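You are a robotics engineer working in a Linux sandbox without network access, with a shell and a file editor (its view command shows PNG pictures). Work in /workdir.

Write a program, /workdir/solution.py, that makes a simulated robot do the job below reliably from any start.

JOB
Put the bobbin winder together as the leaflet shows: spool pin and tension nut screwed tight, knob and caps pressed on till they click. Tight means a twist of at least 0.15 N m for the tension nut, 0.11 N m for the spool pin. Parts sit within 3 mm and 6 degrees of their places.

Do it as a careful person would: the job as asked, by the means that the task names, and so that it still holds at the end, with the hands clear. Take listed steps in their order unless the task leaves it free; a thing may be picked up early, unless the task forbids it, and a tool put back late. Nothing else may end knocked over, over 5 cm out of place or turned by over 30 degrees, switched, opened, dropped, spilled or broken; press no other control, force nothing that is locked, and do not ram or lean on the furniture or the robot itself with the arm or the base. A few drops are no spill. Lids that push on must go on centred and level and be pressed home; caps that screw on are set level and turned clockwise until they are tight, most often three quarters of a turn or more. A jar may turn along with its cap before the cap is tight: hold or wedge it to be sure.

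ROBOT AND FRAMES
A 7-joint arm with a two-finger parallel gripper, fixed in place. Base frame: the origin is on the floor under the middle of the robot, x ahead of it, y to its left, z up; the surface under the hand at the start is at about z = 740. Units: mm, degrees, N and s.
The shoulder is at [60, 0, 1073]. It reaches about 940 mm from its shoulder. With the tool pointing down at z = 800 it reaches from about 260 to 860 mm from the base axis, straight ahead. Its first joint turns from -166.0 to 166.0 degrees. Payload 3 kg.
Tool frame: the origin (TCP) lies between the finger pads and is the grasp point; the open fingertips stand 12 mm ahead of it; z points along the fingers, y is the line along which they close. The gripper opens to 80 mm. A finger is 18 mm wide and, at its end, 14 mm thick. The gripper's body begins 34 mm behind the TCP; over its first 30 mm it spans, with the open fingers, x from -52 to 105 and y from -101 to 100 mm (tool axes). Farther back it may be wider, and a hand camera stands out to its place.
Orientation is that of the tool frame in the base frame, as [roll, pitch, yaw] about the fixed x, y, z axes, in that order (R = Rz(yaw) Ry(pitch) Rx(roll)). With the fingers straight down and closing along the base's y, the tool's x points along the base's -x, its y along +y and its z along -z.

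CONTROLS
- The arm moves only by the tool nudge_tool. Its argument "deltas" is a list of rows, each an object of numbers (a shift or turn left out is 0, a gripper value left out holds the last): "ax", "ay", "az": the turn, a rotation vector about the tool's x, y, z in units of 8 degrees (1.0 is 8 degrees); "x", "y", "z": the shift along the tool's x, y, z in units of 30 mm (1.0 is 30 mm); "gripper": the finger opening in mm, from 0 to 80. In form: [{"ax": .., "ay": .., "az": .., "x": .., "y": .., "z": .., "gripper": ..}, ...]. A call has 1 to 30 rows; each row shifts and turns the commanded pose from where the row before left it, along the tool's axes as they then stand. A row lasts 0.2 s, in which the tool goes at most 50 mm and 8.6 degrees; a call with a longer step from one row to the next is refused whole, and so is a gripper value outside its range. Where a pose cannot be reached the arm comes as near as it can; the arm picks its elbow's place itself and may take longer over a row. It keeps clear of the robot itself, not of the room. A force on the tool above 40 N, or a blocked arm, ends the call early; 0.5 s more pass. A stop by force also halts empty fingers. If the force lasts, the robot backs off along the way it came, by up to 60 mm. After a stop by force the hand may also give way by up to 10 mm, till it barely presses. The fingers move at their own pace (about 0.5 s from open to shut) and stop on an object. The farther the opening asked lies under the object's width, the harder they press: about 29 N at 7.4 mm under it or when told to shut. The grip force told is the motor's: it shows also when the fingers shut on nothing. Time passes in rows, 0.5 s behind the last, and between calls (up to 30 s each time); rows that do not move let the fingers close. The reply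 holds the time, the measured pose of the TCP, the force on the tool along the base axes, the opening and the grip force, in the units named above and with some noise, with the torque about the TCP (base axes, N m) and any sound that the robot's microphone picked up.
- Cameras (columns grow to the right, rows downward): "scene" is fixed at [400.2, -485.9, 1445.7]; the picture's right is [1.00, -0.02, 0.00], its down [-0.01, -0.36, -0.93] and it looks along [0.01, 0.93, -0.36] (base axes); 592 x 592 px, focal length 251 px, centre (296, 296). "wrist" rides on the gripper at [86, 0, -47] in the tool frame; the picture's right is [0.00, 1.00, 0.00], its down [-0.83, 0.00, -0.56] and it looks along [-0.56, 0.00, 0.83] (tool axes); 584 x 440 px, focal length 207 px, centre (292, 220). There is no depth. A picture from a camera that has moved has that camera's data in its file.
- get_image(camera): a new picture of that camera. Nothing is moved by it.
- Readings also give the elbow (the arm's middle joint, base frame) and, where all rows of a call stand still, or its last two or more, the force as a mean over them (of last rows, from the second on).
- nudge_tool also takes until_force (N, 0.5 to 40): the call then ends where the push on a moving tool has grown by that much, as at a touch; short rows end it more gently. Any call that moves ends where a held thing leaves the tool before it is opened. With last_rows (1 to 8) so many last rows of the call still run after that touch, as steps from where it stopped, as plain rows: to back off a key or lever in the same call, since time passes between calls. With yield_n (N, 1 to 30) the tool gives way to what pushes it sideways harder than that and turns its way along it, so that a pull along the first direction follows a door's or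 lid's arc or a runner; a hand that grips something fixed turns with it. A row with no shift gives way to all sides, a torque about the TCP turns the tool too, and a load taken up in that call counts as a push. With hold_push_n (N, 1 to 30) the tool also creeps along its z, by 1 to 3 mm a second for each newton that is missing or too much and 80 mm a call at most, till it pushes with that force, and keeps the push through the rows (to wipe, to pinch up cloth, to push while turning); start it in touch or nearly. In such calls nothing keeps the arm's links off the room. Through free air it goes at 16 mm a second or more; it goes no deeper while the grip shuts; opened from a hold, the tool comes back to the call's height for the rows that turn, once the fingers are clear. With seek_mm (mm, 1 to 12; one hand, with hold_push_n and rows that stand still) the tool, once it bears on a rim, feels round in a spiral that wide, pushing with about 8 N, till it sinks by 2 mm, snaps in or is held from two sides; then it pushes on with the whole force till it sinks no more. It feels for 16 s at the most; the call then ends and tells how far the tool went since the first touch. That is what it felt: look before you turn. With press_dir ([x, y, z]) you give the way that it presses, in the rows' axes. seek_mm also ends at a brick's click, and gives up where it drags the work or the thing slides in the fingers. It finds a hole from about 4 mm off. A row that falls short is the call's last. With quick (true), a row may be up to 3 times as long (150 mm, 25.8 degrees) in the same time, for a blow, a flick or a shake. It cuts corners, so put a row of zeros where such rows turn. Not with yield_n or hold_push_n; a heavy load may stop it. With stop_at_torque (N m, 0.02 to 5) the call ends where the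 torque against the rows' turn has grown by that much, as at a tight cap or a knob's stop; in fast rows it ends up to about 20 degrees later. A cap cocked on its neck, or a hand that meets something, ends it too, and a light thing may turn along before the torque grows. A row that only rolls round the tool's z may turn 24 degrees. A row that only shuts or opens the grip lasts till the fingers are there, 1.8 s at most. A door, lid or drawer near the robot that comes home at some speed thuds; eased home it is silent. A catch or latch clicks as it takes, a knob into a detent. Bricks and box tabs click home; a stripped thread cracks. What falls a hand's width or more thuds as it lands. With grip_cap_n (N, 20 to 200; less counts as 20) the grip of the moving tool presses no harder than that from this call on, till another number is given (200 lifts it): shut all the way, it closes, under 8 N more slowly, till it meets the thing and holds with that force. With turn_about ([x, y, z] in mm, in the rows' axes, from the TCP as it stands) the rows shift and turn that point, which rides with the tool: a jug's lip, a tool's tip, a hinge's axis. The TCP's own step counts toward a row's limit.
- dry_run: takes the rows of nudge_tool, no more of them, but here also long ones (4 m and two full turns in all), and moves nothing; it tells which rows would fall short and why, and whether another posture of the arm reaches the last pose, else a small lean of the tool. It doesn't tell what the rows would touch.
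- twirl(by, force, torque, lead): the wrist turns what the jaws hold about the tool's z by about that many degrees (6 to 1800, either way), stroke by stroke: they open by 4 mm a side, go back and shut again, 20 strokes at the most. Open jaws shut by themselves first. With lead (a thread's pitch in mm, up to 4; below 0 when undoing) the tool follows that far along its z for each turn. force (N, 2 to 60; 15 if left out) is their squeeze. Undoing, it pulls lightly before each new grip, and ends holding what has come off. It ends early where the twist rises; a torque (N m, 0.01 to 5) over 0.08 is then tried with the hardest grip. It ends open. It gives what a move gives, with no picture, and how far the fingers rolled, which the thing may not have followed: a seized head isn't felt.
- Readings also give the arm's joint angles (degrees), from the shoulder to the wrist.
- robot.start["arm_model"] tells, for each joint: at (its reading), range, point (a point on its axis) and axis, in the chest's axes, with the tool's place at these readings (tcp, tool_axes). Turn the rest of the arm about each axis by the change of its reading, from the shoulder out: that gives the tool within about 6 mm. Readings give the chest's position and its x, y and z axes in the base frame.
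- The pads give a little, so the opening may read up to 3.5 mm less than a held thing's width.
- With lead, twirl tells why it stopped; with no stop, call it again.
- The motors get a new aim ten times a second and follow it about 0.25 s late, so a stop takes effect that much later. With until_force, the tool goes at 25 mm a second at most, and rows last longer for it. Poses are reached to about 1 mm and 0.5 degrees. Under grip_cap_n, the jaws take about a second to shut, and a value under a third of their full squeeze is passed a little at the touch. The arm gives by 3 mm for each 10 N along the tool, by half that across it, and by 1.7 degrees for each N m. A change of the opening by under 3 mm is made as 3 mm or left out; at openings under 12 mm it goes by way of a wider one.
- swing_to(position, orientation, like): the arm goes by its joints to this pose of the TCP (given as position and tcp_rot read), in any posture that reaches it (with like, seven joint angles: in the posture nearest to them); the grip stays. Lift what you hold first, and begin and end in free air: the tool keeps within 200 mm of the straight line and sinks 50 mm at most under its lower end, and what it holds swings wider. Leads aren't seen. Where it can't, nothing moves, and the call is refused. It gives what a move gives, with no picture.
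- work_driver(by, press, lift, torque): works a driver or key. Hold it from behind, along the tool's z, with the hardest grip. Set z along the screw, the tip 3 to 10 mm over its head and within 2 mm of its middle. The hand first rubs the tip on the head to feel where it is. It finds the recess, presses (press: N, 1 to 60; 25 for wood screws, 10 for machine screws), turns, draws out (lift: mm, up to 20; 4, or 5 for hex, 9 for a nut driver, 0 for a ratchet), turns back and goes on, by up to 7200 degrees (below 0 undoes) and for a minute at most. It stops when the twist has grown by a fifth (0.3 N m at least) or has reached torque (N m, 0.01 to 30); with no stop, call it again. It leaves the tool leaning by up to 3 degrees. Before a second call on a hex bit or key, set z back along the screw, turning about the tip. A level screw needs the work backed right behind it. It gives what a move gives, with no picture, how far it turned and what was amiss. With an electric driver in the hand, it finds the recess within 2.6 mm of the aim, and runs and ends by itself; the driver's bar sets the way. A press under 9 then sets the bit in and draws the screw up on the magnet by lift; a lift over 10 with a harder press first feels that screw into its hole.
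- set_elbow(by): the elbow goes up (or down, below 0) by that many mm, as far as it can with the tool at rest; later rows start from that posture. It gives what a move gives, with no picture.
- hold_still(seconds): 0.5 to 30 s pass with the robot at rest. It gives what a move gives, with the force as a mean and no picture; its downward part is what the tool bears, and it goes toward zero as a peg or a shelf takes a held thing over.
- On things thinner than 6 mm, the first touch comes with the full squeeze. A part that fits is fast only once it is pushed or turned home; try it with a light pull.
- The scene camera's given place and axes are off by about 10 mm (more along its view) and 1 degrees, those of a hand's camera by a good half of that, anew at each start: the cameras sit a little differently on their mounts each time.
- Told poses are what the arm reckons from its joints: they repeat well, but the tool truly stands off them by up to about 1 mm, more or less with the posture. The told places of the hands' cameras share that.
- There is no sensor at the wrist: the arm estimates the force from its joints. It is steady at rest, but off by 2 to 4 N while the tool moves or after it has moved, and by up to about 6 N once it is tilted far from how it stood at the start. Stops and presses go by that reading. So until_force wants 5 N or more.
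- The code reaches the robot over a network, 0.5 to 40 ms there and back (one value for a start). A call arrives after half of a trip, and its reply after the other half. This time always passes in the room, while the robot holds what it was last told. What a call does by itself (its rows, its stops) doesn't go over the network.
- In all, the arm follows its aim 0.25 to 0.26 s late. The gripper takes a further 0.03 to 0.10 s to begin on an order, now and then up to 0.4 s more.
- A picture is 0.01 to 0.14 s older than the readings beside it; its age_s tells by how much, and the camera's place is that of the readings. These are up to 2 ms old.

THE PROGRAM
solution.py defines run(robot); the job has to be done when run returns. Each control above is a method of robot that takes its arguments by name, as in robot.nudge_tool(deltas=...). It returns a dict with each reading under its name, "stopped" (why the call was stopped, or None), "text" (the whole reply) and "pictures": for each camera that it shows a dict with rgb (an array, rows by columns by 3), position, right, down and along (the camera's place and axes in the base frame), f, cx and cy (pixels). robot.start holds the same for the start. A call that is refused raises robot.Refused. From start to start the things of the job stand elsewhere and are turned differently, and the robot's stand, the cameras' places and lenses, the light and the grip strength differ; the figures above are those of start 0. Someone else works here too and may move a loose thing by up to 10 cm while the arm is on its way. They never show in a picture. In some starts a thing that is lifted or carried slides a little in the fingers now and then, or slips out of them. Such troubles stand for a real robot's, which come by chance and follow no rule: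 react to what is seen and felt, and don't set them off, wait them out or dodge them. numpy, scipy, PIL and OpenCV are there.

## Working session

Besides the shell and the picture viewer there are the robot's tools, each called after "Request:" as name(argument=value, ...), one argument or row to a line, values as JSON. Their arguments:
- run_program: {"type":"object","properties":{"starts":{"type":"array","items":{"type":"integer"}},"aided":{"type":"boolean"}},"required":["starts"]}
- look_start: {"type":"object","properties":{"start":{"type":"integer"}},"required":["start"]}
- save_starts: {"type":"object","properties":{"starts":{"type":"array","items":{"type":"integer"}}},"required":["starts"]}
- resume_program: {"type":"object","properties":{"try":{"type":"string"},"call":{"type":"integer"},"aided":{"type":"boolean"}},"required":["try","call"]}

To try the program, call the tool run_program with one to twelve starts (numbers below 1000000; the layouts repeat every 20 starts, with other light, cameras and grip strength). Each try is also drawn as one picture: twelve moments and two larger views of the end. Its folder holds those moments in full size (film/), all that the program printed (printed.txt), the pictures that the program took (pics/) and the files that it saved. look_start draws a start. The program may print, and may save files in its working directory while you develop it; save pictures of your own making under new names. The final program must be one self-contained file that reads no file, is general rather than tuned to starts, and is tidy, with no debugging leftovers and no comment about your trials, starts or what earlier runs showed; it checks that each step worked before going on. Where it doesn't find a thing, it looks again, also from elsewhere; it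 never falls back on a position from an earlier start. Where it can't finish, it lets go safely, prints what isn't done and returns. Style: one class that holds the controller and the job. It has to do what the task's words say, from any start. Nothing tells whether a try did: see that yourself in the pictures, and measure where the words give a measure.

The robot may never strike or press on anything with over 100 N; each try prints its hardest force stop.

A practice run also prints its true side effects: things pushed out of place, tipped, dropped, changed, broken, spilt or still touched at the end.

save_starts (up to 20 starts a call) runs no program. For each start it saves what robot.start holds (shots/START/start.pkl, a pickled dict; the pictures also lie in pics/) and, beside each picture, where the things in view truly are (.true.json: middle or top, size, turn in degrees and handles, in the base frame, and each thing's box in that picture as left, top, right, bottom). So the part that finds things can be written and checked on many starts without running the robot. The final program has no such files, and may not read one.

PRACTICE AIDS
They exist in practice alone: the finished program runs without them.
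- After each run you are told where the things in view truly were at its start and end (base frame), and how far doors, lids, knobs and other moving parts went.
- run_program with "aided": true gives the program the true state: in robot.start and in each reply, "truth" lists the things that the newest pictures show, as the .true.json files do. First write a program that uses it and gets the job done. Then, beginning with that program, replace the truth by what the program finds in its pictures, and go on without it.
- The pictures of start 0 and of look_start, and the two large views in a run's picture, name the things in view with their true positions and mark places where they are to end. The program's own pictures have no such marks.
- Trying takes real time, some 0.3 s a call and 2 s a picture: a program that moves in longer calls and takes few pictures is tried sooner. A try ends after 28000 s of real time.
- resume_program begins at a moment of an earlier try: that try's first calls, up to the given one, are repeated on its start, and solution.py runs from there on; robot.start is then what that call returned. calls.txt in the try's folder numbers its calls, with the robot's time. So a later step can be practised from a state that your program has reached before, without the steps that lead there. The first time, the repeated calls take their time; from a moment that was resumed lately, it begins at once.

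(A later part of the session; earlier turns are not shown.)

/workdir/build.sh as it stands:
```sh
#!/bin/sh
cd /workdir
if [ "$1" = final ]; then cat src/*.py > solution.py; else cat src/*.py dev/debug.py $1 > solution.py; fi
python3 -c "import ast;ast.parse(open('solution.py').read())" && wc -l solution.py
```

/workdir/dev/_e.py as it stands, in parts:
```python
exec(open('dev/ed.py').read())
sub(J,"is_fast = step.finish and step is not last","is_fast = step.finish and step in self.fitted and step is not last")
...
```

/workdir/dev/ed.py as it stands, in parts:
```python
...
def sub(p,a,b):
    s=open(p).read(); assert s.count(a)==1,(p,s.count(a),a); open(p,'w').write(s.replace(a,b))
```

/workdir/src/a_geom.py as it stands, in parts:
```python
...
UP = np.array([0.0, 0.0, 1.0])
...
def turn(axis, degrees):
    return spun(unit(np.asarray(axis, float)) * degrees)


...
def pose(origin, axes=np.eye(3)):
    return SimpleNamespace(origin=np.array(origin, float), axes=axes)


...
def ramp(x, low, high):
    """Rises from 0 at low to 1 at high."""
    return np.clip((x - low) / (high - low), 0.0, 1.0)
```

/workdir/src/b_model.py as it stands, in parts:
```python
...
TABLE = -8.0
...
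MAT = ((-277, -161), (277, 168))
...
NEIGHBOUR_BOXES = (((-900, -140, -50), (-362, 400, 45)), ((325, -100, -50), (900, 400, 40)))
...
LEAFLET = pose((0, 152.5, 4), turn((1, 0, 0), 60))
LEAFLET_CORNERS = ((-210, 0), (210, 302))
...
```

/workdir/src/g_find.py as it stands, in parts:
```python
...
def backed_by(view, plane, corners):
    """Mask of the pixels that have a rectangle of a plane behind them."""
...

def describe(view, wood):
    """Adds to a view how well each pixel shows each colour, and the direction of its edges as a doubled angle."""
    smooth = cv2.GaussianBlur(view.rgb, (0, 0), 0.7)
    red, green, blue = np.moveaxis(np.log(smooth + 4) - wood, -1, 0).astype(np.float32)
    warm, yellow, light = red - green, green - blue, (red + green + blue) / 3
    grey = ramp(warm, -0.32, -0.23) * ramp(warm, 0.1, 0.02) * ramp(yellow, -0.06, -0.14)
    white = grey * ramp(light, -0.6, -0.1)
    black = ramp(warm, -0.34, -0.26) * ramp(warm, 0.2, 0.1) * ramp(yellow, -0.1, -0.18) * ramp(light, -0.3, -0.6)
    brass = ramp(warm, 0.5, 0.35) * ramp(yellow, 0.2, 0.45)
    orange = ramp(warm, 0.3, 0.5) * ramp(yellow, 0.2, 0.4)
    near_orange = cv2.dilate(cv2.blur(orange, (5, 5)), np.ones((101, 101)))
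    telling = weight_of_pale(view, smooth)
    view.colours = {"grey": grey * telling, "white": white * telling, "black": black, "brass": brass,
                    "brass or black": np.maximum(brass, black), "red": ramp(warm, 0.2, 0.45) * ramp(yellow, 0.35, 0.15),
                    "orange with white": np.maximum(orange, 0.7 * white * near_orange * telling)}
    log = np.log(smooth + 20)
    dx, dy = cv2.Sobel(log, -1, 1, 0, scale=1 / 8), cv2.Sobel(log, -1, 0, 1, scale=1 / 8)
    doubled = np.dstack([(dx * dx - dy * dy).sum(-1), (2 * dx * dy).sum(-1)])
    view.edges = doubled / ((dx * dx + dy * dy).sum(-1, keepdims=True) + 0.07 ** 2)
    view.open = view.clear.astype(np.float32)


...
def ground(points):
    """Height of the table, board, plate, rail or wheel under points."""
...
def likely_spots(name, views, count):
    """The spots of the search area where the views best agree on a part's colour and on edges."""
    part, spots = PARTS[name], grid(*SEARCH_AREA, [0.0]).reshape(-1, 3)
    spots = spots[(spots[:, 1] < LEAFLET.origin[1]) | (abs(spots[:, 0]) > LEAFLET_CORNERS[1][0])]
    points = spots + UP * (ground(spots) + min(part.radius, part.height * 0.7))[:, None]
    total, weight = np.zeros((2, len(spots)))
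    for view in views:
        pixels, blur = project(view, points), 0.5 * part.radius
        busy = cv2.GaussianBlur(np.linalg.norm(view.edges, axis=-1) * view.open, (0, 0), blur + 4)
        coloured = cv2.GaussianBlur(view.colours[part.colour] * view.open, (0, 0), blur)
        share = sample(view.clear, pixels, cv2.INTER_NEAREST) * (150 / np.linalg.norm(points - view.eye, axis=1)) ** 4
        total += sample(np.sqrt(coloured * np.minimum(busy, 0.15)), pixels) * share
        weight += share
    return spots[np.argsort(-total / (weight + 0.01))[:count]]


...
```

```bash
cd /workdir; cat src/a_geom.py src/b_model.py; cat dev/offmat.py dev/det2.py dev/det_cmp.py dev/lib.py
```

```text
"""Assembles the bobbin winder in the leaflet's order, guided by the wrist camera and by touch."""
from functools import cache
from itertools import product
from types import SimpleNamespace

import cv2
import numpy as np
from scipy.optimize import least_squares
from scipy.spatial.transform import Rotation

# ---------------------------------------------------------------------------- geometry

UP = np.array([0.0, 0.0, 1.0])
DOWN = np.diag([-1.0, 1.0, -1.0])


def vec(*values):
    return np.array(values, float)


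def unit(v):
    return v / np.maximum(np.linalg.norm(v, axis=-1, keepdims=True), 1e-9)


def spun(rotation_vector):
    return Rotation.from_rotvec(rotation_vector, degrees=True).as_matrix()


def spin_of(axes):
    return Rotation.from_matrix(axes).as_rotvec(degrees=True)


def turn(axis, degrees):
    return spun(unit(np.asarray(axis, float)) * degrees)


def heading(v):
    return np.degrees(np.arctan2(v[1], v[0]))


def wrap(degrees):
    return (degrees + 180.0) % 360.0 - 180.0


def angle_between(a, b):
    return np.degrees(np.arccos(np.clip(a @ b, -1.0, 1.0)))


def upright_to(axis):
    """The shortest turn that takes the vertical to axis."""
    return turn(np.cross(UP, axis) + (1e-9, 0, 0), angle_between(UP, axis))


def pose(origin, axes=np.eye(3)):
    return SimpleNamespace(origin=np.array(origin, float), axes=axes)


def place(frame, points):
    """Points given in a frame, in the frame's parent."""
    return frame.origin + np.asarray(points) @ frame.axes.T


def within(frame, points):
    """Points given in a frame's parent, in the frame."""
    return (np.asarray(points) - frame.origin) @ frame.axes


def compose(frame, inner):
    """A pose given in a frame, in the frame's parent."""
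    return pose(place(frame, inner.origin), frame.axes @ inner.axes)


def relative(frame, outer):
    """A pose given in a frame's parent, in the frame."""
    return pose(within(frame, outer.origin), frame.axes.T @ outer.axes)


def inverse(frame):
    return relative(frame, pose((0, 0, 0)))


def shifted(at, by):
    return pose(at.origin + by, at.axes)


def raised(at, by):
    return shifted(at, UP * by)


def toward(start, goal, share):
    """The pose that lies that share of the straight way from start to goal."""
    leg = relative(start, goal)
    return compose(start, pose(leg.origin * share, spun(spin_of(leg.axes) * share)))


def tilt_of(at):
    return angle_between(UP, at.axes[:, 2])


def grid(*axes):
    return np.stack(np.meshgrid(*axes, indexing="ij"), -1)


def project(view, points):
    """Pixel coordinates of points; what lies behind the camera lands far outside the picture."""
    q = (points - view.eye) @ view.axes
    pixels = view.f * q[..., :2] / np.maximum(q[..., 2:], 1.0) + view.centre
    return np.where(q[..., 2:] > 1.0, pixels, -1e4)


def sample(image, pixels, method=cv2.INTER_LINEAR):
    """Image values at an array of pixel coordinates; zero outside the picture."""
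    flat = pixels.reshape(-1, 2).astype(np.float32)
    count = len(flat)
    padded = np.pad(flat, ((0, 1024 - count % 1024), (0, 0))).reshape(-1, 1024, 2)
    values = cv2.remap(image, padded, None, method)
    return values.reshape(-1, *image.shape[2:])[:count].reshape(*pixels.shape[:-1], *image.shape[2:])


def ramp(x, low, high):
    """Rises from 0 at low to 1 at high."""
    return np.clip((x - low) / (high - low), 0.0, 1.0)


# ---------------------------------------------------------------------------- the kit
# Kit frame: origin on the board under the middle of the winder's base plate,
# x along the plate (to the right when facing the leaflet), y toward the leaflet, z up.

BOARD_Z = 748.0
TABLE = -8.0
PLATE = 20.0
PLATE_HALF = vec(110, 55)
PLATE_CORNER = 16.5
PLATE_FILLET = 4.0
MAT = ((-277, -161), (277, 168))
TABLE_BOX = ((-2000, -2000, -500), (2000, 2000, TABLE))
BOARD_BOX = ((-245, -105, -50), (245, 355, 0))
PLATE_BOX = ((-110, -55, -50), (110, 55, PLATE))
PLATE_BOX_WITH_PLAY = ((-112.5, -57.5, -50), (112.5, 57.5, PLATE))
RAIL_BOX = ((-63, 101, -50), (102, 109, 10))
NEIGHBOUR_BOXES = (((-900, -140, -50), (-362, 400, 45)), ((325, -100, -50), (900, 400, 40)))
FLAT_THINGS = np.array([TABLE_BOX, BOARD_BOX, PLATE_BOX_WITH_PLAY, RAIL_BOX, *NEIGHBOUR_BOXES], float)
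LEAFLET = pose((0, 152.5, 4), turn((1, 0, 0), 60))
LEAFLET_CORNERS = ((-210, 0), (210, 302))
SLOPING_THINGS = np.array([((-212, -3, -150), (212, 305, 0)), ((-900, 0, -200), (-370, 330, -40))], float)


def shape(*profile, **traits):
    """A solid of revolution. Its profile runs from bottom to top as (radius, height) pairs."""
    profile = np.array(profile, float)
    traits = dict(at=vec(0, 0, 0), extras=(), reversible=False, bore=None) | traits
    return SimpleNamespace(profile=profile, radius=profile[:, 0].max(), height=profile[:, 1].max(), **traits)


AXLE = shape((0, 0), (10.9, 0), (10.9, 3.8), (5, 3.8), (5, 37), (4, 38), (0, 38), at=vec(60, 0, PLATE))
SPINDLE_POST = shape((0, 0), (6.5, 0), (6.5, 3.8), (3, 3.8), (3, 21), (2, 22), (0, 22), at=vec(2.8, 0, PLATE))
TENSION_POST = shape((0, 0), (8, 0), (8, 23.7), (3, 23.7), (3, 61), (2, 62), (0, 62), at=vec(-40, -25, PLATE))
STUD = shape((0, 0), (3, 0), (3, 9.8), (2.2, 10.5), (0, 10.5), at=vec(-80, 20, PLATE))
POSTS = (AXLE, SPINDLE_POST, TENSION_POST, STUD)
CRANK_PIN = shape((0, 0), (3, 0), (3, 13), (2, 14), (0, 14), at=vec(34, 0, 12))
PEGS = [shape((0, 0), (3, 0), (3, 7), (0, 7), at=vec(x, y, 0))
        for x, y in ((-105, 105), (-165, 80), (160, 0), (160, -65))]

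# The parts, the most distinctive first. rests: the tilts at which one lies still on a flat top. The pads take it
# between the heights of band, where it is girth wide; from above, with the TCP at the height grip.
# bore: the radius of the hole by which it is told from others, or its bottom from its top.
PARTS = {
    "drive wheel": shape(
        (0, 12), (5.2, 12), (5.2, 0), (45, 0), (45, 12), (13, 12), (13, 25), (5.2, 25), (5.2, 13), (0, 13),
        extras=(CRANK_PIN,), colour="white", rests=(0,), band=(13, 25), girth=26, grip=25.5),
    "spool felt": shape(
        (0, 2), (3.3, 2), (3.3, 0), (20, 0), (20, 5), (3.3, 5), (3.3, 2.5), (0, 2.5),
        reversible=True, colour="red", rests=(0,), band=(0, 5), girth=40, grip=12.5),
    "spool": shape(
        (0, 20), (4.4, 20), (4.4, 0), (16, 0), (16, 3), (15.1, 3), (15.1, 42), (16, 42), (16, 45), (4.4, 45),
        (4.4, 25), (0, 25),
        reversible=True, colour="orange with white", rests=(0, 90), band=(12, 45), girth=32, grip=36),
    "crank knob": shape(
        (0, 14), (3.2, 14), (3.2, 0), (6.8, 0), (6.8, 15.4), (9.3, 19.7), (9.3, 30.2), (8.5, 32.2), (6.5, 33), (0, 33),
        colour="red", rests=(0, 83, 180), band=(20, 31), girth=18.6, grip=28),
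    "winder spindle": shape(
        (0, 18), (3.3, 18), (3.3, 0), (12, 0), (12, 12), (7.9, 12), (7.9, 25.6), (3, 25.6), (3, 39), (2, 40), (0, 40),
        colour="brass or black", rests=(0, 90, 107), band=(13, 25.6), girth=16, grip=25.5),
    "tension nut": shape(
        (0, 7), (3.2, 7), (3.2, 0), (8, 0), (8, 4), (12.2, 4), (12.2, 14), (3.2, 14), (3.2, 8), (0, 8),
        colour="brass", rests=(0, 90, 180), band=(4, 14), girth=25, grip=14),
    "hub cap": shape(
        (0, 10), (5.2, 10), (5.2, 0), (10.9, 0), (10.9, 9.8), (10.7, 10), (10.9, 10.4), (10.9, 12.6), (10.5, 13.7),
        (0, 14),
        bore=5.2, colour="black", rests=(0, 90), band=(0, 13), girth=22, grip=14),
    "spool cap": shape(
        (0, 10), (3.2, 10), (3.2, 0), (11.9, 0), (11.9, 9.8), (11.7, 10), (11.9, 10.4), (11.9, 12.6), (11.5, 13.7),
        (0, 14),
        bore=3.2, colour="white", rests=(0, 90), band=(0, 13), girth=24, grip=14),
    "spool pin": shape(
        (0, 10), (3.2, 10), (3.2, 0), (9.8, 0), (10.9, 1.1), (10.9, 15.3), (9.8, 16.4), (3, 16.4), (3, 75), (2, 76),
        (0, 76),
        colour="grey", rests=(0, 98), band=(24, 66), girth=6, grip=50),
    "bobbin": shape(
        (0, 5), (3.3, 5), (3.3, 0), (12.6, 0), (12.6, 0.8), (4.4, 0.8), (4.4, 10.2), (12.6, 10.2), (12.6, 11),
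        (3.3, 11), (3.3, 6), (0, 6),
        reversible=True, bore=3.3, colour="grey", rests=(0, 90), band=(0, 11), girth=25, grip=13.5),
    "tension disc": shape(
        (0, 0), (13, 0), (13, 1.5), (7, 3.5), (3.3, 3.5), (3.3, 0.5), (0, 0.5),
        reversible=True, bore=3.3, colour="grey", rests=(0,), band=(0, 2), girth=26, grip=12),
    "tension spring": shape(
        (0, 7), (4.8, 7), (4.8, 0), (6.3, 0), (6.3, 14.7), (4.8, 14.7), (4.8, 8), (0, 8),
        reversible=True, colour="grey", rests=(0, 90), band=(0, 14.5), girth=12.6, grip=14),
}


def leaflet_step(name, post, entry, seat, rest=None, finish=None):
    """Heights over the plate of a part's bottom: where it meets its post, where it ends, where it is let go."""
    return SimpleNamespace(name=name, part=PARTS[name], post=post, entry=entry, seat=seat, rest=rest or seat,
                           finish=finish)


STEPS = (
    leaflet_step("drive wheel", AXLE, 38, 3.8),
    leaflet_step("hub cap", AXLE, 38, 28.8, 30.8, "press"),
    leaflet_step("winder spindle", SPINDLE_POST, 22, 3.8),
    leaflet_step("bobbin", SPINDLE_POST, 43.8, 29.4),
    leaflet_step("crank knob", CRANK_PIN, 29.8, 15.8, 17.8, "press"),
    leaflet_step("tension disc", TENSION_POST, 62, 23.7),
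    leaflet_step("tension disc", TENSION_POST, 62, 27.2),
    leaflet_step("tension spring", TENSION_POST, 62, 30.7),
    leaflet_step("tension nut", TENSION_POST, 62, 45.7, 50.9, "screw by the rim"),
    leaflet_step("spool pin", STUD, 10.5, 0, 6, "screw by the shaft"),
    leaflet_step("spool felt", STUD, 76, 16.4, 34),
    leaflet_step("spool", STUD, 76, 21.4),
    leaflet_step("spool cap", STUD, 76, 66.4, 68.4, "press"),
)
WHEEL, KNOB = STEPS[0], STEPS[4]
WHEEL_FACE = PLATE + WHEEL.seat + CRANK_PIN.at[2]

# ---------------------------------------------------------------------------- the hand

CAMERA = vec(86, 0, -47)
FINGERTIP = 12.0
FINGER_BOXES = 6
CORNERS = grid(*[[0, 1]] * 3).reshape(8, 3)


def hand_axes(yaw, lean=0.0):
    """Tool axes with the camera facing along yaw; a positive lean swings the fingertips that way."""
    return turn(UP, yaw) @ turn((0, -1, 0), lean) @ DOWN


def yaw_of(tool):
    """The way that the camera would face if the hand swung back to straight down."""
    return heading(-upright_to(-tool.axes[:, 2]).T @ tool.axes[:, 0])


def hand_boxes(width):
    """The hand as boxes in the tool frame: rows of lowest and highest corners, the fingers first."""
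    w = width / 2
    finger = [((-9, w, -6), (9, w + 14.5, FINGERTIP)),
              ((-10, w + 7, -15), (10, w + 21, -6)),
              ((-10.5, w + 11, -34), (10.5, w + 27, -15))]
    other = [((a[0], -b[1], a[2]), (b[0], -a[1], b[2])) for a, b in finger]
    body = [((-19, -101, -45), (19, 101, -34)),
            ((-35, -104, -128), (35, 104, -45)),
            ((-52, -17, -80), (-28, 17, -44)),
            ((70, -18, -82), (105, 18, -45)),
            ((30, -27, -100), (80, 27, -50)),
            ((-55, -55, -290), (55, 55, -128))]
    return np.array(finger + other + body, float)
from lib import *
def v1(view,smooth): return ramp(np.linalg.norm(np.log((smooth+4)/(cv2.medianBlur(np.uint8(smooth),61)+4.0)),axis=-1),0.06,0.25)
def v3(view,smooth):
    L=np.log(smooth[...,2]+4); K=[cv2.line(np.zeros((55,55),np.uint8),*[tuple(np.round(27+s*27*turn(UP,a)[:2,0]).astype(int).tolist()) for s in(1,-1)],1) for a in range(0,180,15)]
    b=L-np.max([cv2.morphologyEx(L,cv2.MORPH_OPEN,k) for k in K],0); d=np.min([cv2.morphologyEx(L,cv2.MORPH_CLOSE,k) for k in K],0)-L
    return ramp(np.maximum(b,d),0.06,0.2)
F={'v1':v1,'v3':v3}[sys.argv[1]]
def weight_of_pale(view,smooth): return np.float32(F(view,smooth)*~backed_by(view,LEAFLET,LEAFLET_CORNERS))
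def spots_off(name,views,count):
    s=likely_spots(name,views,10**6); return s[((s[:,:2]<MAT[0])|(s[:,:2]>MAT[1])).any(1)][:count]
for run,ns,names in [('023_start208',(661,742,879),['spool cap']),('021_start127',None,['bobbin'])]+[('023_start%d'%k,(23,),['spool cap','spool pin','bobbin','tension disc','tension spring']) for k in(200,204,205,207,211)]:
    d,V=rec(run); S=[v for v in V if 'survey' in v.tag.split('/')]; del V
    for i in range(0,len(S)-9,10):
        V=S[i:i+10]
        if ns and V[0].n not in ns or not ns and i<len(S)-40: continue
        t=time.process_time()
        for v in V: describe(v,d['wood'])
        t=time.process_time()-t
        print(run[-3:],V[0].n,*['%s %s t%.0f %.2f;'%(n.split()[-1],middle_of(r)[:2].round(),tilt_of(r.at),r.score) for n in names for r in search_part(n,V,spots_off(n,V,500),2 if len(names)==1 else 1)],'%.1fs'%t,flush=True)
# det2.py srcdir out runs... : reruns find_parts on every recorded survey
import glob,pickle,sys,time
for f in sorted(glob.glob(sys.argv[1]+'/*.py')): exec(open(f).read())
TN={'spool':'orange spool','bobbin':'steel bobbin'}; out={}
for f in [f for r in sys.argv[3:] for f in sorted(glob.glob('/workdir/runs/%s*/rec.pkl'%r))]:
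    d=pickle.load(open(f,'rb')); S=[SimpleNamespace(**v) for v in d['views'] if 'survey' in v['tag'].split('/')]
    for i in range(0,len(S)-9,10):
        V=S[i:i+10]; v0=V[0]; w=WinderAssembly.__new__(WinderAssembly); w.plate=v0.plate; w.crank=v0.crank
        w.fitted=[STEPS[k] for k in (range(v0.fitted) if isinstance(v0.fitted,int) else v0.fitted)]
        if len({v.fitted if isinstance(v.fitted,int) else len(v.fitted) for v in V})>1: continue
        if f.split('/')[-2]=='023_start211' and v0.n>430: w.fitted.pop(3)
        T={}
        for v in V:
            v.rgb=v.rgb.astype(np.float32); describe(v,d['wood']); hide_known(v,w.fitted_parts())
            for p in POSTS: blot(v.open,v,place(w.plate,skin(p)))
            for t in v.truth or []: T[(t['name'],tuple(np.round(np.array(t['centre'])/6)))]=(t['name'],within(getattr(v,'kit',d['kit']),t['centre']),t['tilt'])
        names=[s.name for s in STEPS if s not in w.fitted]; t=time.process_time(); R=find_parts(names,V,[],[]); res=[]
        for r in R:
            e=[(np.linalg.norm(c-middle_of(r)),tl) for n,c,tl in T.values() if n==TN.get(r.name,r.name)]
            res.append((r.name,middle_of(r),tilt_of(r.at),r.score,min(e) if e else None))
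        out[f.split('/')[-2],v0.n]=(names,res,list(T.values()),time.process_time()-t)
        for v in V: vars(v).clear()
    pickle.dump(out,open(sys.argv[2],'wb'))
import pickle,sys,numpy as np
np.set_printoptions(precision=0,suppress=True)
A,B=[pickle.load(open(f,'rb')) for f in sys.argv[1:3]]; same=0
def s(r): return '%s %s t%.0f %.2f%s'%(r[0],r[1],r[2],r[3],'' if r[4] is None else ' E%.0f'%r[4][0])
for k in A:
    if k not in B: continue
    a,b=A[k][1],B[k][1]
    un=lambda a,b:[r for r in a if not any(r[0]==q[0] and np.linalg.norm(r[1]-q[1])<6 for q in b)]
    da,db=un(a,b),un(b,a); bad=[r for r in b if r[4] and r[4][0]>8 and not any(r is q for q in db)]
    miss=len(B[k][0])-len(b)
    if da or db or bad or miss: print(k[0][:3],k[0][-3:],k[1],'OLD',*map(s,da),'| NEW',*map(s,db),*(['| both wrong',*map(s,bad)] if bad else []),'missing %d'%miss if miss else '')
    else: same+=1
print('same',same,'time',np.mean([v[3] for v in A.values()]),np.mean([v[3] for v in B.values()]))
import glob,pickle,time,sys,os,json
for f in sorted(glob.glob('/workdir/src/*.py')): exec(open(f).read())
from mont import mont
np.set_printoptions(precision=2,suppress=True,linewidth=200)
def files(): return sorted(glob.glob('/workdir/runs/00[678]*/survey.pkl'),key=lambda f:int(f.split('start')[1].split('/')[0])%20)
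def lay(f): return int(f.split('start')[1].split('/')[0])
def load(f):
    d=pickle.load(open(f,'rb')); k=pickle.load(open(f[:-4]+'_kit.pkl','rb')); m=np.load(f[:-4]+'_mount.npy'); V=[]
    for v in d['views']:
        w=make_view(v['pic'],k,relative(k,pose(v['pos'],v['axes'])),v['width']); w.tag=v['tag']; apply_mount(w,m); w.clear=clear_of_hand(w,3); V.append(w)
    return d,V,k
def tele(v,t,half,n=300):
    z=unit(t-v.eye); x=unit(np.cross(z,UP)+1e-6); y=np.cross(z,x); d=np.linalg.norm(t-v.eye)
    g=(np.arange(n)-(n-1)/2)*2*half/n
    im=sample(v.rgb,project(v,t+g[None,:,None]*x+g[:,None,None]*y),cv2.INTER_CUBIC).clip(0,255).astype(np.uint8)[...,::-1].copy()
    def pr(Q):
        q=(Q-v.eye)@np.array([x,y,z]).T
        return q[...,:2]/q[...,2:]*d*n/2/half+(n-1)/2
    return im,pr
def overlay(v,outline,at,t,half,n=300,sp=None):
    im,pr=tele(v,t,half,n)
    for p in pr(place(at,outline(within(at,v.eye),sp or half/14)[0])):
        if abs(p).max()<2000: cv2.circle(im,(int(p[0]*16),int(p[1]*16)),9,(0,255,0),-1,cv2.LINE_AA,4)
    return im
def truths(d):
    T={}
    for v in d['views']:
        for t in v['truth'] or []: T[(t['name'],tuple(np.round(np.array(t['centre'])/12)) if t['name']=='tension disc' else 0)]=t
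    return list(T.values())
def rec0(run):
    d=pickle.load(open(glob.glob('/workdir/runs/%s*/rec.pkl'%run)[0],'rb')); V=[]; k=d['kit']
    for v in d['views']:
        w=make_view(v['pic'],k,relative(k,pose(v['pos'],v['axes'])),v['width']); w.tag=v['tag']; apply_mount(w,d['mount']); w.clear=clear_of_hand(w,2); w.truth=v.get('truth'); V.append(w)
    return d,V
def rec(run):
    f=sorted(glob.glob('/workdir/runs/%s*/rec.pkl'%run))[0]; d=pickle.load(open(f,'rb')); V=[]
    for v in d['views']:
        v=SimpleNamespace(**v); v.rgb=v.rgb.astype(np.float32); V.append(v)
    return d,V
```

```bash
cd /workdir; sed -n 293,410p src/i_job.py; diff old/src_023/g_find.py src/g_find.py
```

```text
                blot(views[-1].open, views[-1], place(self.plate, skin(post)))
        self.loose = find_parts([step.name for step in self.unfitted()], views, self.loose, self.mistakes[-3:])

    def follow_plate(self, views, reach=7):
        """Keeps track of the plate, which is free to slide, and of the wheel's turn on it."""
        plate, support = fit_plate(self.solids(), self.plate, views, 0.6 * self.clarity, reach)
        if support < 0.4 * self.clarity or np.linalg.norm(plate.origin - self.plate.origin) > 2 * reach:
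            raise RuntimeError("the plate is not where it was")
        self.plate = plate
        if WHEEL in self.fitted:
            handle = KNOB.part if KNOB in self.fitted else CRANK_PIN
            wheel, support = find_crank(self.over_seat(WHEEL, WHEEL.seat), handle, views, (0, 8, -8, 16, -16))
            if support > 0.4:
                self.crank = heading(within(self.plate, place(wheel, CRANK_PIN.at)) - AXLE.at)

    def follow_held(self, view):
        """Keeps track of the held part, which may slide in the fingers."""
        near = SimpleNamespace(**vars(view) | {"clear": clear_of_hand(view, 0)})
        guess = compose(self.tool, self.held.at)
        at, support = fit_outline(outline_of([PARTS[self.held.name]]), guess, [near], within(guess, self.tool.origin),
                                  (3, 1, 3, 0.3, 5, 0.01), (6, 4, 3, 2, 1.5, 1.25, 1.25), frame=self.tool.axes)
        if support < 0.22:
            self.mistakes.append(thing(self.held.name, compose(self.taken_from, self.held.at)))
            raise RuntimeError(f"what is in the fingers does not look like the {self.held.name}")
        if support > 0.5 and np.linalg.norm(at.origin - guess.origin) > 2:
            self.held.at = relative(self.tool, at)

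    def gap_under(self, step):
        """How far a step's part stands over its seat, by near views; None if they do not show it on its post."""
        self.grip(80)
        top = place(self.over_seat(step, step.seat), UP * step.part.height)
        views = [self.look_at(top, yaw_of(self.tool), 86)]
        views.append(self.look_at(top - UP * 20, yaw_of(self.tool), 125))
        self.follow_plate(views)
        fits = [refit(thing(step.name, self.over_seat(step, height)), views, (1, 1, 2, 1, 1, 0.01))
                for height in np.arange(step.seat, step.rest + 4, 3)]
        best = max(fits, key=lambda fit: fit.score)
        gap = best.at.origin[2] - self.over_seat(step, step.seat).origin[2]
        return gap if best.score > 0.5 * self.clarity and gap > -1.7 else None

    # ---- fetching a part and putting it on its post

    def cost_of(self, tool, width, things):
        return way_in_cost(tool, width, things) + self.wrist_cost(tool)

    def seatings(self, step, held, things):
        """(cost, [tool pose]) options for bringing a part, held like that, down on its post."""
        target = self.over_seat(step, step.rest + (3 if abs(held.axes[2, 2]) < 0.98 else 1))
        tools = [compose(pose(target.origin, target.axes @ turn(UP, spin)), inverse(held))
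                 for spin in ((0,) if step.part.extras else range(0, 360, 10))]
        options = [(self.cost_of(tool, step.part.girth + 10, things), [tool]) for tool in tools]
        shut = hand_boxes(step.part.girth - 1)
        return [(cost if cost < np.inf and hand_room(way[0], shut, things)[1] > 0.5 else np.inf, way)
                for cost, way in options]

    def grasps(self, seen, holds_of, but=None):
        """(cost, [tool pose], part pose, opening) options for taking a part, cheapest first."""
        holds = [(*hold, at) for at in readings(seen) for hold in holds_of(PARTS[seen.name], at)]
        things, options, least = self.obstacles(but), [], np.inf
        for cost, tool, gripped, span, at in sorted(holds, key=lambda hold: hold[0]):
            if cost > least + 1.2:
                break
            for play, extra in ((12, 0), (7, 0.3)):
                total = cost + extra + self.cost_of(tool, span + play, things)
                if total < np.inf and (gripped is at or slides_free(seen.name, at, gripped, self.obstacles(seen))):
                    options.append((total, [tool], gripped, span + play))
                    least = min(least, total)
        return sorted(options, key=lambda option: option[0])

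    def with_seating(self, seen, options):
        """(cost, [tool pose], part pose, ...) options, each with the cost added of going on to the part's post."""
        step = next(step for step in self.unfitted() if step.name == seen.name)
        things, costs, whole = self.obstacles(but=seen), {}, []
        for cost, way, at, *rest in options:
            held = relative(way[0], at)
            kind = tuple(np.round(np.r_[held.axes[:, 2] * 30, held.origin[2] / 6])) + (cost,) * len(step.part.extras)
            if kind not in costs:
                costs[kind] = min(option[0] for option in self.seatings(step, held, things))
            whole.append((cost + costs[kind], way, at, *rest))
        return whole

    def better_spots(self, seen, rest):
        """(cost, pose) of the places on the board where a part, let go in that pose to settle at the tilt rest,
        is then easiest to take."""
        part, things, tilt = PARTS[seen.name], self.obstacles(but=seen), tilt_of(seen.at)
        release, options = rest + 18 * (tilt > rest + 45), []
        for spot, way in product(open_spots(things, 6), range(0, 360, 30)):
            at, dropped = laid_on_ground(part, spot, way, rest), laid_on_ground(part, spot, way, release)
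            holds = holds_across(part, at, (rest - 42, rest - 26)) if rest else holds_from_above(part, at)[::4]
            options += [(cost + self.cost_of(tool, span + 12, things), [tool], at, dropped)
                        for cost, tool, _, span in holds]
        options = [option for option in options if option[0] < np.inf]
        spots = {}
        for (cost, *_), (whole, *_, dropped) in zip(options, self.with_seating(seen, options)):
            spots.setdefault(id(dropped), []).append((min(whole, cost + 5), dropped))
        return sorted((min(spot, key=lambda way: way[0]) for spot in spots.values()), key=lambda spot: spot[0])[:20]

    def ways_to_better_spot(self, seen):
        """Grasps with a second tool pose that lays a part down, or stands it up, where it is easier to take."""
        things, tilt, options = self.obstacles(but=seen), tilt_of(seen.at), []
        rest = rest_of(seen)
        spots = self.better_spots(seen, rest)
        if rest and tilt < 135:
            spots += [(cost + 2, target) for cost, target in self.better_spots(seen, 0)]
        for (cost, way, at, width), (later, target) in product(self.grasps(seen, holds_for_moving)[:40], spots):
            tool = compose(target, relative(at, way[0]))
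            if tilt_of(tool) > 115:
                options.append((cost + later + self.cost_of(raised(tool, 1), width, things), way + [tool], at, width))
        return options

    def measure(self, seen):
        """Puts a loose part's exact pose, from near views, in the place of its rough one."""
        others, views = [other for other in self.loose if other is not seen] + self.fitted_parts(), []
        self.grip(80)
        for swing, sideways in ((None, 15), (0, 86), (80, 86)):
            top = np.r_[middle_of(seen)[:2], points_of(seen)[:, 2].max()]
            views.append(self.look_at(top, 90 if swing is None else yaw_of(self.tool) + swing, sideways))
            if len(views) > 1:
31,32c31,32
< def over_mat(view):
<     """Mask of the pixels that have the board or the mat behind them, and not the pale table or the leaflet."""
---
> def backed_by(view, plane, corners):
>     """Mask of the pixels that have a rectangle of a plane behind them."""
34,37c34,44
<     pixels = grid(np.arange(rows), np.arange(columns))[..., ::-1]
<     rays = np.dstack([(pixels - view.centre) / view.f, np.ones((rows, columns))]) @ view.axes.T
<     hits = view.eye + rays * (TABLE - view.eye[2]) / np.minimum(rays[..., 2:], -1e-3)
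<     return ((hits[..., :2] > MAT[0]) & (hits[..., :2] < MAT[1])).all(-1)
---
>     pixels, eye = grid(np.arange(rows), np.arange(columns))[..., ::-1], within(plane, view.eye)
>     rays = np.dstack([(pixels - view.centre) / view.f, np.ones((rows, columns))]) @ view.axes.T @ plane.axes
>     hits = eye[:2] - rays[..., :2] * eye[2] / np.minimum(rays[..., 2:], -1e-3)
>     return ((hits > corners[0]) & (hits < corners[1])).all(-1)
> 
> 
> def weight_of_pale(view, smooth):
>     """How much a pale pixel tells: all on the mat, little before the leaflet, on the table as far as it stands out."""
>     contrast = np.linalg.norm(np.log((smooth + 4) / (cv2.medianBlur(np.uint8(smooth), 61) + 4.0)), axis=-1)
>     on_table = ramp(contrast, 0.06, 0.25) * ~backed_by(view, LEAFLET, LEAFLET_CORNERS)
>     return np.float32(np.maximum(backed_by(view, pose(UP * TABLE), MAT), 0.12 + 0.88 * on_table))
51c58
<     telling = np.where(over_mat(view), 1, 0.12).astype(np.float32)
---
>     telling = weight_of_pale(view, smooth)
128c135
<     possible = (ahead > 5) | (abs(x) > LEAFLET_SIZE[0] / 2)
---
>     possible = (ahead > 5) | (abs(x) > LEAFLET_CORNERS[1][0])
136c143,145
<     return np.array([turn(UP, 360 * k / count) @ turn((0, 1, 0), tilt) @ UP for tilt, count in rings for k in range(count)])
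---
>     rings += [(55, 12), (76, 16)] * bool(part.height < part.radius / 2)
>     return np.array([turn(UP, 360 * k / count) @ turn((0, 1, 0), tilt) @ UP
>                      for tilt, count in rings for k in range(count)])
152c161
<     spots = spots[(spots[:, 1] < LEAFLET.origin[1]) | (abs(spots[:, 0]) > LEAFLET_SIZE[0] / 2)]
---
>     spots = spots[(spots[:, 1] < LEAFLET.origin[1]) | (abs(spots[:, 0]) > LEAFLET_CORNERS[1][0])]
```

```bash
cd /workdir; python3 - <<'E'
s=open('dev/offmat.py').read()
s=s.replace("def spots_off","import lib; lib.weight_of_pale=weight_of_pale\ndef spots_off")
open('dev/offmat.py','w').write(s)
E
(time python3 dev/offmat.py v1) > /tmp/o1.txt 2>&1 &
(time python3 dev/offmat.py v3) > /tmp/o3.txt 2>&1; wait; cat /tmp/o1.txt /tmp/o3.txt
```

```text
208 661 cap [-325.   37.] t3 0.70; cap [ 206. -170.] t82 0.46; 1.3s
208 742 cap [287. -38.] t91 0.38; cap [ 116. -168.] t77 0.47; 1.2s
208 879 cap [ 115. -172.] t92 0.47; cap [  76. -171.] t93 0.47; 1.2s
127 339 bobbin [339. -22.] t84 0.46; bobbin [ -66. -174.] t92 0.37; 1.1s
127 386 bobbin [285. -28.] t92 0.52; bobbin [285. -39.] t88 0.49; 1.1s
127 444 bobbin [-250. -171.] t92 0.37; bobbin [328. -35.] t64 0.37; 1.1s
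127 485 bobbin [ -22. -165.] t85 0.36; bobbin [ 115. -165.] t85 0.36; 1.1s
200 23 cap [-177. -171.] t94 0.49; pin [ 204. -167.] t100 0.28; bobbin [-239. -169.] t94 0.37; disc [ 215. -165.] t95 0.41; spring [-169. -171.] t85 0.54; 1.1s
204 23 cap [-216. -171.] t93 0.47; pin [331.  88.] t101 0.42; bobbin [-245. -169.] t93 0.38; disc [284. -35.] t53 0.43; spring [-240. -171.] t86 0.51; 1.1s
205 23 cap [-202. -171.] t93 0.48; pin [-170. -168.] t34 0.27; bobbin [-244. -169.] t93 0.37; disc [-222. -166.] t94 0.41; spring [-286.  160.] t80 0.40; 1.1s
207 23 cap [-204. -171.] t93 0.47; pin [-187. -167.] t98 0.29; bobbin [-247. -169.] t94 0.37; disc [283. -36.] t52 0.42; spring [-192. -172.] t85 0.50; 1.1s
211 23 cap [-231. -172.] t94 0.48; pin [ -48. -168.] t33 0.26; bobbin [ -44. -169.] t92 0.36; disc [-244. -178.] t95 0.42; spring [-286.  159.] t82 0.42; 1.1s

real	0m53.744s
user	0m47.964s
sys	0m3.857s
208 661 cap [-325.   37.] t3 0.66; cap [-339.   31.] t98 0.14; 1.6s
208 742 cap [-325.   37.] t3 0.56; cap [-331.   38.] t76 0.35; 1.6s
208 879 cap [-320.   35.] t47 0.55; cap [-320.   35.] t9 0.43; 1.7s
127 339 bobbin [339. -26.] t96 0.27; bobbin [340. -37.] t75 0.24; 1.5s
127 386 bobbin [ 311. -116.] t3 0.53; bobbin [336.  66.] t104 0.34; 1.4s
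127 444 bobbin [ 309. -113.] t14 0.49; bobbin [ 324. -113.] t8 0.37; 1.5s
127 485 bobbin [ 309. -112.] t24 0.46; bobbin [340.  64.] t50 0.42; 1.5s
200 23 cap [-269.  -17.] t113 0.29; pin [337.  82.] t93 0.31; bobbin [336. -42.] t39 0.25; disc [336. -13.] t64 0.41; spring [345.  91.] t103 0.22; 1.5s
204 23 cap [-275. -116.] t89 0.21; pin [337.  74.] t94 0.33; bobbin [325.  99.] t49 0.29; disc [332. -31.] t51 0.46; spring [343. 113.] t57 0.24; 1.5s
205 23 cap [284.  38.] t80 0.12; pin [333. -22.] t94 0.26; bobbin [331. -41.] t62 0.28; disc [347.  77.] t71 0.35; spring [336. -48.] t42 0.23; 1.6s
207 23 cap [284.  51.] t100 0.11; pin [337.  58.] t96 0.31; bobbin [339.  76.] t112 0.35; disc [335.  82.] t65 0.46; spring [342. 117.] t38 0.22; 1.5s
211 23 cap [-223.  163.] t100 0.13; pin [334.  59.] t96 0.24; bobbin [339. -36.] t116 0.30; disc [345.  79.] t72 0.38; spring [347.  95.] t111 0.21; 1.5s

real	0m51.060s
user	0m45.813s
sys	0m3.430s
```

```bash
cd /workdir; python3 - <<'E'
exec(open('dev/ed.py').read())
s=open(G).read()
a=s.index("def weight_of_pale"); b=s.index("def describe")
s=s[:a]+'''def standing_out(picture):
    """How far (0 to 1) each pixel is lighter or darker than what lies round it. Long strips and edges are not."""
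    log = np.log(picture[..., 2] + 4)
    ends = [27 + 27 * np.outer((1, -1), turn(UP, angle)[:2, 0]) for angle in range(0, 180, 15)]
    lines = [cv2.line(np.zeros((55, 55), np.uint8), *np.round(pair).astype(int).tolist(), 1) for pair in ends]
    lighter = log - np.max([cv2.morphologyEx(log, cv2.MORPH_OPEN, line) for line in lines], 0)
    darker = np.min([cv2.morphologyEx(log, cv2.MORPH_CLOSE, line) for line in lines], 0) - log
    return ramp(np.maximum(lighter, darker), 0.06, 0.2)


def weight_of_pale(view, picture):
    """How much a pale pixel tells: all on the mat, little before the leaflet, on the table as far as it stands out."""
    on_table = standing_out(picture) * ~backed_by(view, LEAFLET, LEAFLET_CORNERS)
    return np.float32(np.maximum(backed_by(view, pose(UP * TABLE), MAT), 0.12 + 0.5 * on_table))


'''+s[b:]
open(G,'w').write(s)
sub(G,'''    points = spots + UP * (ground(spots)''','''    for low, high in NEIGHBOUR_BOXES:
        spots = spots[((spots < low) | (spots > high)).any(1)]
    points = spots + UP * (ground(spots)''')
E
cat dev/ed.py; ls runs | tail -40 | tr '\n' ' '
(time python3 dev/det2.py src /tmp/det_new.pkl 023) > /tmp/o1.txt 2>&1 &
sleep 5; cat /tmp/o1.txt; ls -la /tmp/det_*
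```

```text
M,G,H,J,F,C,R='src/b_model.py','src/g_find.py','src/h_plan.py','src/i_job.py','src/d_fit.py','src/c_calib.py','src/f_room.py'
def sub(p,a,b):
    s=open(p).read(); assert s.count(a)==1,(p,s.count(a),a); open(p,'w').write(s.replace(a,b))
020_start102 020_start103 020_start105 020_start106 020_start110 020_start111 020_start112 020_start113 020_start118 020_start119 021_start124 021_start126 021_start127 021_start128 021_start129 021_start132 021_start133 021_start134 021_start135 021_start136 021_start137 021_start138 022_start134 023_start200 023_start201 023_start202 023_start203 023_start204 023_start205 023_start206 023_start207 023_start208 023_start209 023_start210 023_start211 024_start200 025_start202 025_start206 025_start208 026_start202 -rw-r--r-- 1 agent agent  24452 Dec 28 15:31 /tmp/det_new.pkl
-rw-r--r-- 1 agent agent 255734 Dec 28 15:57 /tmp/det_new2.pkl
-rw-r--r-- 1 agent agent  24353 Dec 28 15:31 /tmp/det_old.pkl
-rw-r--r-- 1 agent agent 233265 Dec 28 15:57 /tmp/det_old2.pkl
```

```bash
cd /workdir; cat dev/mkresume.py dev/debug.py dev/snap.py dev/lg.sh; bash dev/lg.sh 023_start200 120 150
```

```text
# usage: mkresume.py run_start call [last step index]
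import sys,pickle,base64,subprocess,glob
run,call=sys.argv[1],int(sys.argv[2]); last=int(sys.argv[3]) if len(sys.argv)>3 else 12
d=pickle.load(open(glob.glob('/workdir/runs/%s*/rec.pkl'%run)[0],'rb'))
n,phase,idx,state=[s for s in d['snaps'] if s[0]==call][0]
open('/workdir/dev/_resume.py','w').write('''
def RESUME(w,robot):
    import base64
    st=_pk.loads(base64.b64decode(%r)); st['fitted']=[STEPS[i] for i in (range(st['fitted']) if isinstance(st['fitted'],int) else st['fitted'])]; w.robot=robot
    w.least_width=0; w.mistakes=[]; w.clarity=0.6; vars(w).update(st); _S.last=None; _S.n=%d; w.note(robot.start)
    phase=%r; i=%d; _S.cur=STEPS[i]
    try:
        if phase in('recover','take_stock'): w.free_hand(); w.take_stock(STEPS[i],1)
        for step in STEPS[i:%d]: w.persist(w.carry_out,step); w.persist(lambda _:w.align(),step)
        w.persist(w.check_over,step) if step is STEPS[-1] else 0
        print('resume done')
    except RuntimeError as e: print('Stopped',e)
    w.retire()
'''%(base64.b64encode(state),call,phase,idx,last+1))
subprocess.run(['/workdir/build.sh','dev/_resume.py'])


# ---- practice-only logging
import pickle as _pk, time as _t, traceback as _tb
np.set_printoptions(precision=2,suppress=True,linewidth=220)
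_T0=_t.time(); _L=open('log.txt','w'); _V=[]; _S=SimpleNamespace(n=0,w=None,stack=[],truth={},snaps=[])
def log(*a): print(*a,file=_L,flush=True)
def _p(p): return '%s yaw %.0f lean %.0f'%(p.origin,yaw_of(p),180-tilt_of(p))
class _R:
    def __init__(s,r): s.r=r; s.start=r.start; s.Refused=r.Refused
    def __getattr__(s,name):
        def f(**k):
            o=getattr(s.r,name)(**k); _S.n+=1; w=_S.w
            if name=='dry_run':
                if 'would fall short' in o: log('    dry',o['text'][:150])
            elif name=='get_image':
                for t in o.get('truth') or []: _S.truth.setdefault(t['name'],{})[0]=t
                _S.last=o.get('truth')
            else:
                x={a:b for a,b in o.items() if a not in('stopped','text','clock','position','tcp_rot','contact_force','wrist_torque','width','gripper_force','joint angles','elbow','pictures','truth','chest position','chest axes',"joints allow a turn about the tool's z of",'mean force','stops so far') and not a.startswith('stopped in')}
                kk={a:b for a,b in k.items() if a not in('deltas','press_dir')}
                g=k.get('deltas',[{}])[0].get('gripper')
                if kk or x or o['stopped'] or g is not None or abs(o['contact_force'][2])>12: log('    #%d t%.0f'%(_S.n,o['clock']),name[:5],kk or '','' if g is None else 'g%.0f'%g,within(w.kit,o['position']),'F',o['contact_force'],'Tz',o['wrist_torque'][2],'w',o['width'],(o['stopped'] or '').replace('the force on the tool changed by as much as was asked','F').split(';')[0][:70],x or '')
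            return o
        return f
def _wrap(name,show=None,pre=None):
    f=getattr(WinderAssembly,name)
    def g(s,*a,**k):
        _S.stack.append(name); t=_t.process_time()
        if pre: pre(s,*a,**k)
        try: r=f(s,*a,**k)
        except Exception as e:
            if len(_S.stack)==1 or not hasattr(e,'seen'): log('!! #%d'%_S.n,name,repr(e)); e.seen=1
            raise
        finally: _S.stack.pop()
        if show: show(s,r,_t.process_time()-t,*a,**k)
        return r
    setattr(WinderAssembly,name,g)
def _fn(name,show):
    f=globals()[name]
    def g(*a,**k):
        r=f(*a,**k); show(r,*a,**k); return r
    globals()[name]=g
def _look(s,v,t):
    v.n=_S.n; _V.append(dict(n=_S.n,tag='/'.join(_S.stack),step=getattr(_S,'step',''),rgb=v.rgb.astype(np.uint8),f=v.f,centre=v.centre,tool=v.tool,width=v.width,eye=v.eye,axes=v.axes,told_axes=v.told_axes,clear=v.clear,held=s.held and thing(s.held.name,s.held.at),plate=s.plate,crank=s.crank,fitted=[STEPS.index(x) for x in s.fitted],truth=_S.last,kit=s.kit,loose=[thing(x.name,x.at,x.score) for x in s.loose]))
def _head(s,step=WHEEL,*a):
    if _S.stack[-1]=='align' and abs(s.crank)<=2.5: return
    _S.step=step.name; log('==',_S.stack[-1],step.name,'#%d t%.0f real %.0f'%(_S.n,s.reply['clock'],_t.time()-_T0))
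    _S.snaps.append((_S.n,_S.stack[-1],[x is _S.cur for x in STEPS].index(True),_pk.dumps({k:([STEPS.index(x) for x in v] if k=='fitted' else v) for k,v in vars(s).items() if k not in('robot','reply')})))
    _dump()
def _dump():
    w=_S.w
    _pk.dump(dict(views=_V,kit=w.kit,wood=w.wood,snaps=_S.snaps),open('rec.pkl','wb')) if getattr(_S,'final',0) else None
_co=WinderAssembly.persist
def _carry(s,action,step): _S.cur=step; _co(s,action,step)
WinderAssembly.persist=_carry
_wrap('look',_look)
for _n in('put_on','align','press','screw_by_rim','screw_by_shaft','take_stock','check_over'): _wrap(_n,pre=_head)
_wrap('unwind',lambda s,r,t:log('  unwound',s.reply['joint angles']),pre=lambda s:log('  unwind',_p(s.tool),s.reply['joint angles']))
for _n in('measure','fetch','insert','run_down','find_kit'): _wrap(_n)
_wrap('calibrate',lambda s,r,t:log('kit',s.kit.origin,heading(s.kit.axes[:,0]),'mount',s.mount,'q %.2f'%_S.pq,'#%d'%_S.n))
_wrap('survey',lambda s,r,t,*a:log('survey #%d'%_S.n,'; '.join('%s %.0f,%.0f t%.0f %.2f'%(x.name.split()[-1],*middle_of(x)[:2],tilt_of(x.at),x.score) for x in s.loose)))
_wrap('take',pre=lambda s,seen,way,at,wd:log('  grasp',seen.name,_p(way[0]),'in part',within(at,way[0].origin),'open %.0f'%wd,'room',hand_room(way[0],hand_boxes(wd),s.obstacles())))
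_wrap('drag',pre=lambda s,seen:log('  drag',seen.name,middle_of(seen)),show=lambda s,r,t,seen:log('  dragged to',middle_of(seen)))
_wrap('find_plate_again',lambda s,r,t:log('  kit',s.kit.origin,heading(s.kit.axes[:,0])))
_wrap('set_down',pre=lambda s,tool:log('  set down',_p(tool)))
_wrap('with_seating',lambda s,r,t,*a:log('  direct cost %.2f (%.0fs)'%(min([o[0] for o in r],default=np.inf),t)))
_wrap('ways_to_better_spot',lambda s,r,t,*a:log('  move cost %.2f (%.0fs)'%(min([o[0] for o in r],default=np.inf),t)))
_wrap('settle',lambda s,r,t,g:log('    settled',g.origin-s.tool.origin,_p(g),'q',*[round(q) for q in s.reply['joint angles']]))
_wrap('follow_plate',lambda s,r,t,v,**k:log('  plate',s.plate.origin,'%.2f crank %.1f q %.2f (%.0fs)'%(heading(s.plate.axes[:,0]),s.crank,_S.pq,t)))
_fn('fit_plate',lambda r,*a:setattr(_S,'pq',r[1]))
_wrap('gap_under',lambda s,r,t,step:log('  gap',r and round(r,2),'q',_S.q[-len(np.arange(step.seat,step.rest+4,3)):],step.name.split()[-1]))
def _pre_held(s,v): _S.h=s.held.at
_wrap('follow_held',lambda s,r,t,v:log('  held',_S.h.origin,'fit',within(s.tool,_S.fit.origin),'tilt %.1f'%angle_between(_S.h.axes[:,2],_S.fit.axes[:,2]@s.tool.axes),'q',_S.q[-1],'ADOPTED' if s.held.at is not _S.h else ''),pre=_pre_held)
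_wrap('let_go',pre=lambda s:s.held and log('  bottom at %.1f'%(place(s.tool,s.held.at.origin)[2]-PLATE)))
def _fit(r,*a,**k): _S.fit=r[0]; _S.qs=(getattr(_S,'qs',[])+[round(float(r[1]),2)])[-6:]; _S.q=_S.qs
_fn('fit_outline',_fit)
_fn('measure_part',lambda r,seen,*a:log('  measured',r and (r.at.origin,'tilt %.1f head %.0f q %.2f'%(tilt_of(r.at),heading(r.at.axes[:,2]),r.score),'moved',middle_of(r)-middle_of(seen))))
def run(robot):
    w=_S.w=WinderAssembly.__new__(WinderAssembly)
    try:
        if 'RESUME' in globals(): RESUME(w,_R(robot))
        else: w.__init__(_R(robot)); w.assemble()
    except Exception: log(_tb.format_exc()); print(_tb.format_exc()[-600:])
    finally:
        log('end #%d t%.0f'%(_S.n,w.reply['clock']))
        _S.final=1; _dump()
from lib import *
def state(run,call):
    d=pickle.load(open(glob.glob('/workdir/runs/%s*/rec.pkl'%run)[0],'rb'))
    n,phase,idx,st=[s for s in d['snaps'] if s[0]==call][-1]; st=pickle.loads(st); st['fitted']=[STEPS[i] for i in (range(st['fitted']) if isinstance(st['fitted'],int) else st['fitted'])]
    class Fake:
        def dry_run(s,**k): return {}
    w=WinderAssembly.__new__(WinderAssembly); w.robot=Fake(); w.misses=[]; vars(w).update(st); w.reply={'joint angles':[0]*7}
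    return w,STEPS[idx]
#!/bin/sh
# lg.sh run from to : compact log between call numbers
awk -v a=$2 -v b=$3 '{ if (match($0,/#[0-9]+/)) n=substr($0,RSTART+1,RLENGTH-1)+0; if (n>=a && n<=b) print }' /workdir/runs/$1*/log.txt | grep -v "settled\|set_e" | sed -E "s/nudge \{'until_force': ([0-9]+)\}/F\1/; s/stopped in row ([0-9]+): F/stop\1/; s/Tz [-0-9.]+//; s/array//g; s/ t[0-9]+ / /; s/RuntimeError//; s/'//g; s/real [0-9]+//" | grep -v "^!! #[0-9]* put_on" | tr -s ' ' | cut -c1-${4:-170}
 #123 F7 [60.33 0.4 74.23] F [0.6, 1.6, -0.9] w 20.9 
 #124 F7 [60.4 0.33 64.43] F [-0.1, 0.8, 1.8] w 20.9 stop12 
 #125 F7 [60.26 0.47 64.43] F [1.6, -0.2, 1.1] w 20.9 
 bottom at 30.8
 #126 nudge g32 [60.33 0.4 62.43] F [0.0, -1.4, -1.2] w 31.9 
 #128 nudge g80 [60.4 0.18 97.93] F [1.4, 0.4, -2.3] w 80.1 
 plate [-0.08 0.29 -0.07] 0.23 crank -1.3 q 0.77 (0s)
 gap 1.06 q [0.79, 0.79]
== press hub cap #133 
 #135 nudge g0 [ 89.2 -24.61 77.73] F [1.6, 0.9, -2.0] w 0.0 
 #138 F7 [60.19 0.11 80.43] F [1.7, -0.4, -1.5] w 0.0 
 #143 F28 [59.97 1.17 76.73] F [-0.5, 0.5, 0.5] w 0.0 stop14 {heard: snap}
 #145 F34 [59.76 0.11 76.63] F [-0.6, -1.0, 1.7] w 0.0 stop15 
 #147 F40 [60.12 1.32 77.33] F [1.3, 0.6, -1.8] w 0.0 stopped in row 16: the force on the tool passed its limit at 41 N (the 
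== put_on winder spindle #149 
 #150 nudge g80 [ 59.9 -0.03 104.43] F [-0.8, -0.3, -0.6] w 79.9 
```

```bash
cd /workdir; python3 dev/mkresume.py 023_start200 133 4
```

```text
1874 solution.py
```

Request:
resume_program(
  try="023_start200",
  call=133,
)

```text
start 200: the program ran to its end; ended at 416 s after 159 calls; force stops 0; side effects: none; picture: runs/027_start200/film.png
truly, at the start (base frame, mm): drive wheel middle [544.0, 269.0, 761.0], turned -45.0 degrees; winder spindle middle [417.0, 184.0, 768.0], turned -45.0 degrees; steel bobbin middle [265.0, 295.0, 753.0], turned 166.0 degrees; tension disc middle [396.0, 445.0, 760.0], turned -45.0 degrees; tension disc middle [435.0, 407.0, 760.0], turned -45.0 degrees; tension spring middle [240.0, 429.0, 755.0], turned -136.0 degrees; spool felt middle [477.0, 363.0, 760.0], turned -45.0 degrees; orange spool middle [165.0, 306.0, 755.0], turned -47.0 degrees; hub cap middle [347.0, 173.0, 747.0], turned -78.0 degrees; crank knob middle [463.0, 230.0, 764.0], turned 135.0 degrees; tension nut middle [255.0, 478.0, 755.0], turned -111.0 degrees; spool pin middle [207.0, 399.0, 756.0], turned -138.0 degrees; spool cap middle [152.0, 518.0, 747.0], turned 56.0 degrees; green bobbin middle [1.0, 543.0, 745.0], turned 135.0 degrees; yellow bobbin middle [46.0, 588.0, 745.0], turned 135.0 degrees; blue bobbin middle [-42.0, 587.0, 745.0], turned 135.0 degrees
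truly, at the end (base frame, mm): drive wheel middle [392.0, 301.0, 785.0], turned -48.0 degrees; winder spindle middle [352.0, 341.0, 792.0], turned 16.0 degrees; steel bobbin middle [352.0, 342.0, 803.0], turned -48.0 degrees; tension disc middle [396.0, 446.0, 760.0], turned -45.0 degrees; tension disc middle [435.0, 407.0, 760.0], turned -45.0 degrees; tension spring middle [240.0, 429.0, 755.0], turned -136.0 degrees; spool felt middle [478.0, 363.0, 760.0], turned -45.0 degrees; orange spool middle [165.0, 306.0, 755.0], turned -47.0 degrees; hub cap middle [393.0, 301.0, 804.0], turned -26.0 degrees; crank knob middle [415.0, 276.0, 801.0], turned 167.0 degrees; tension nut middle [255.0, 478.0, 755.0], turned -111.0 degrees; spool pin middle [207.0, 399.0, 756.0], turned -138.0 degrees; spool cap middle [152.0, 518.0, 747.0], turned 56.0 degrees; winder base middle [350.0, 343.0, 789.0], turned -45.0 degrees; work board middle [438.0, 431.0, 749.0], turned -45.0 degrees; winder leaflet middle [526.0, 519.0, 881.0], turned -45.0 degrees
resume done
```

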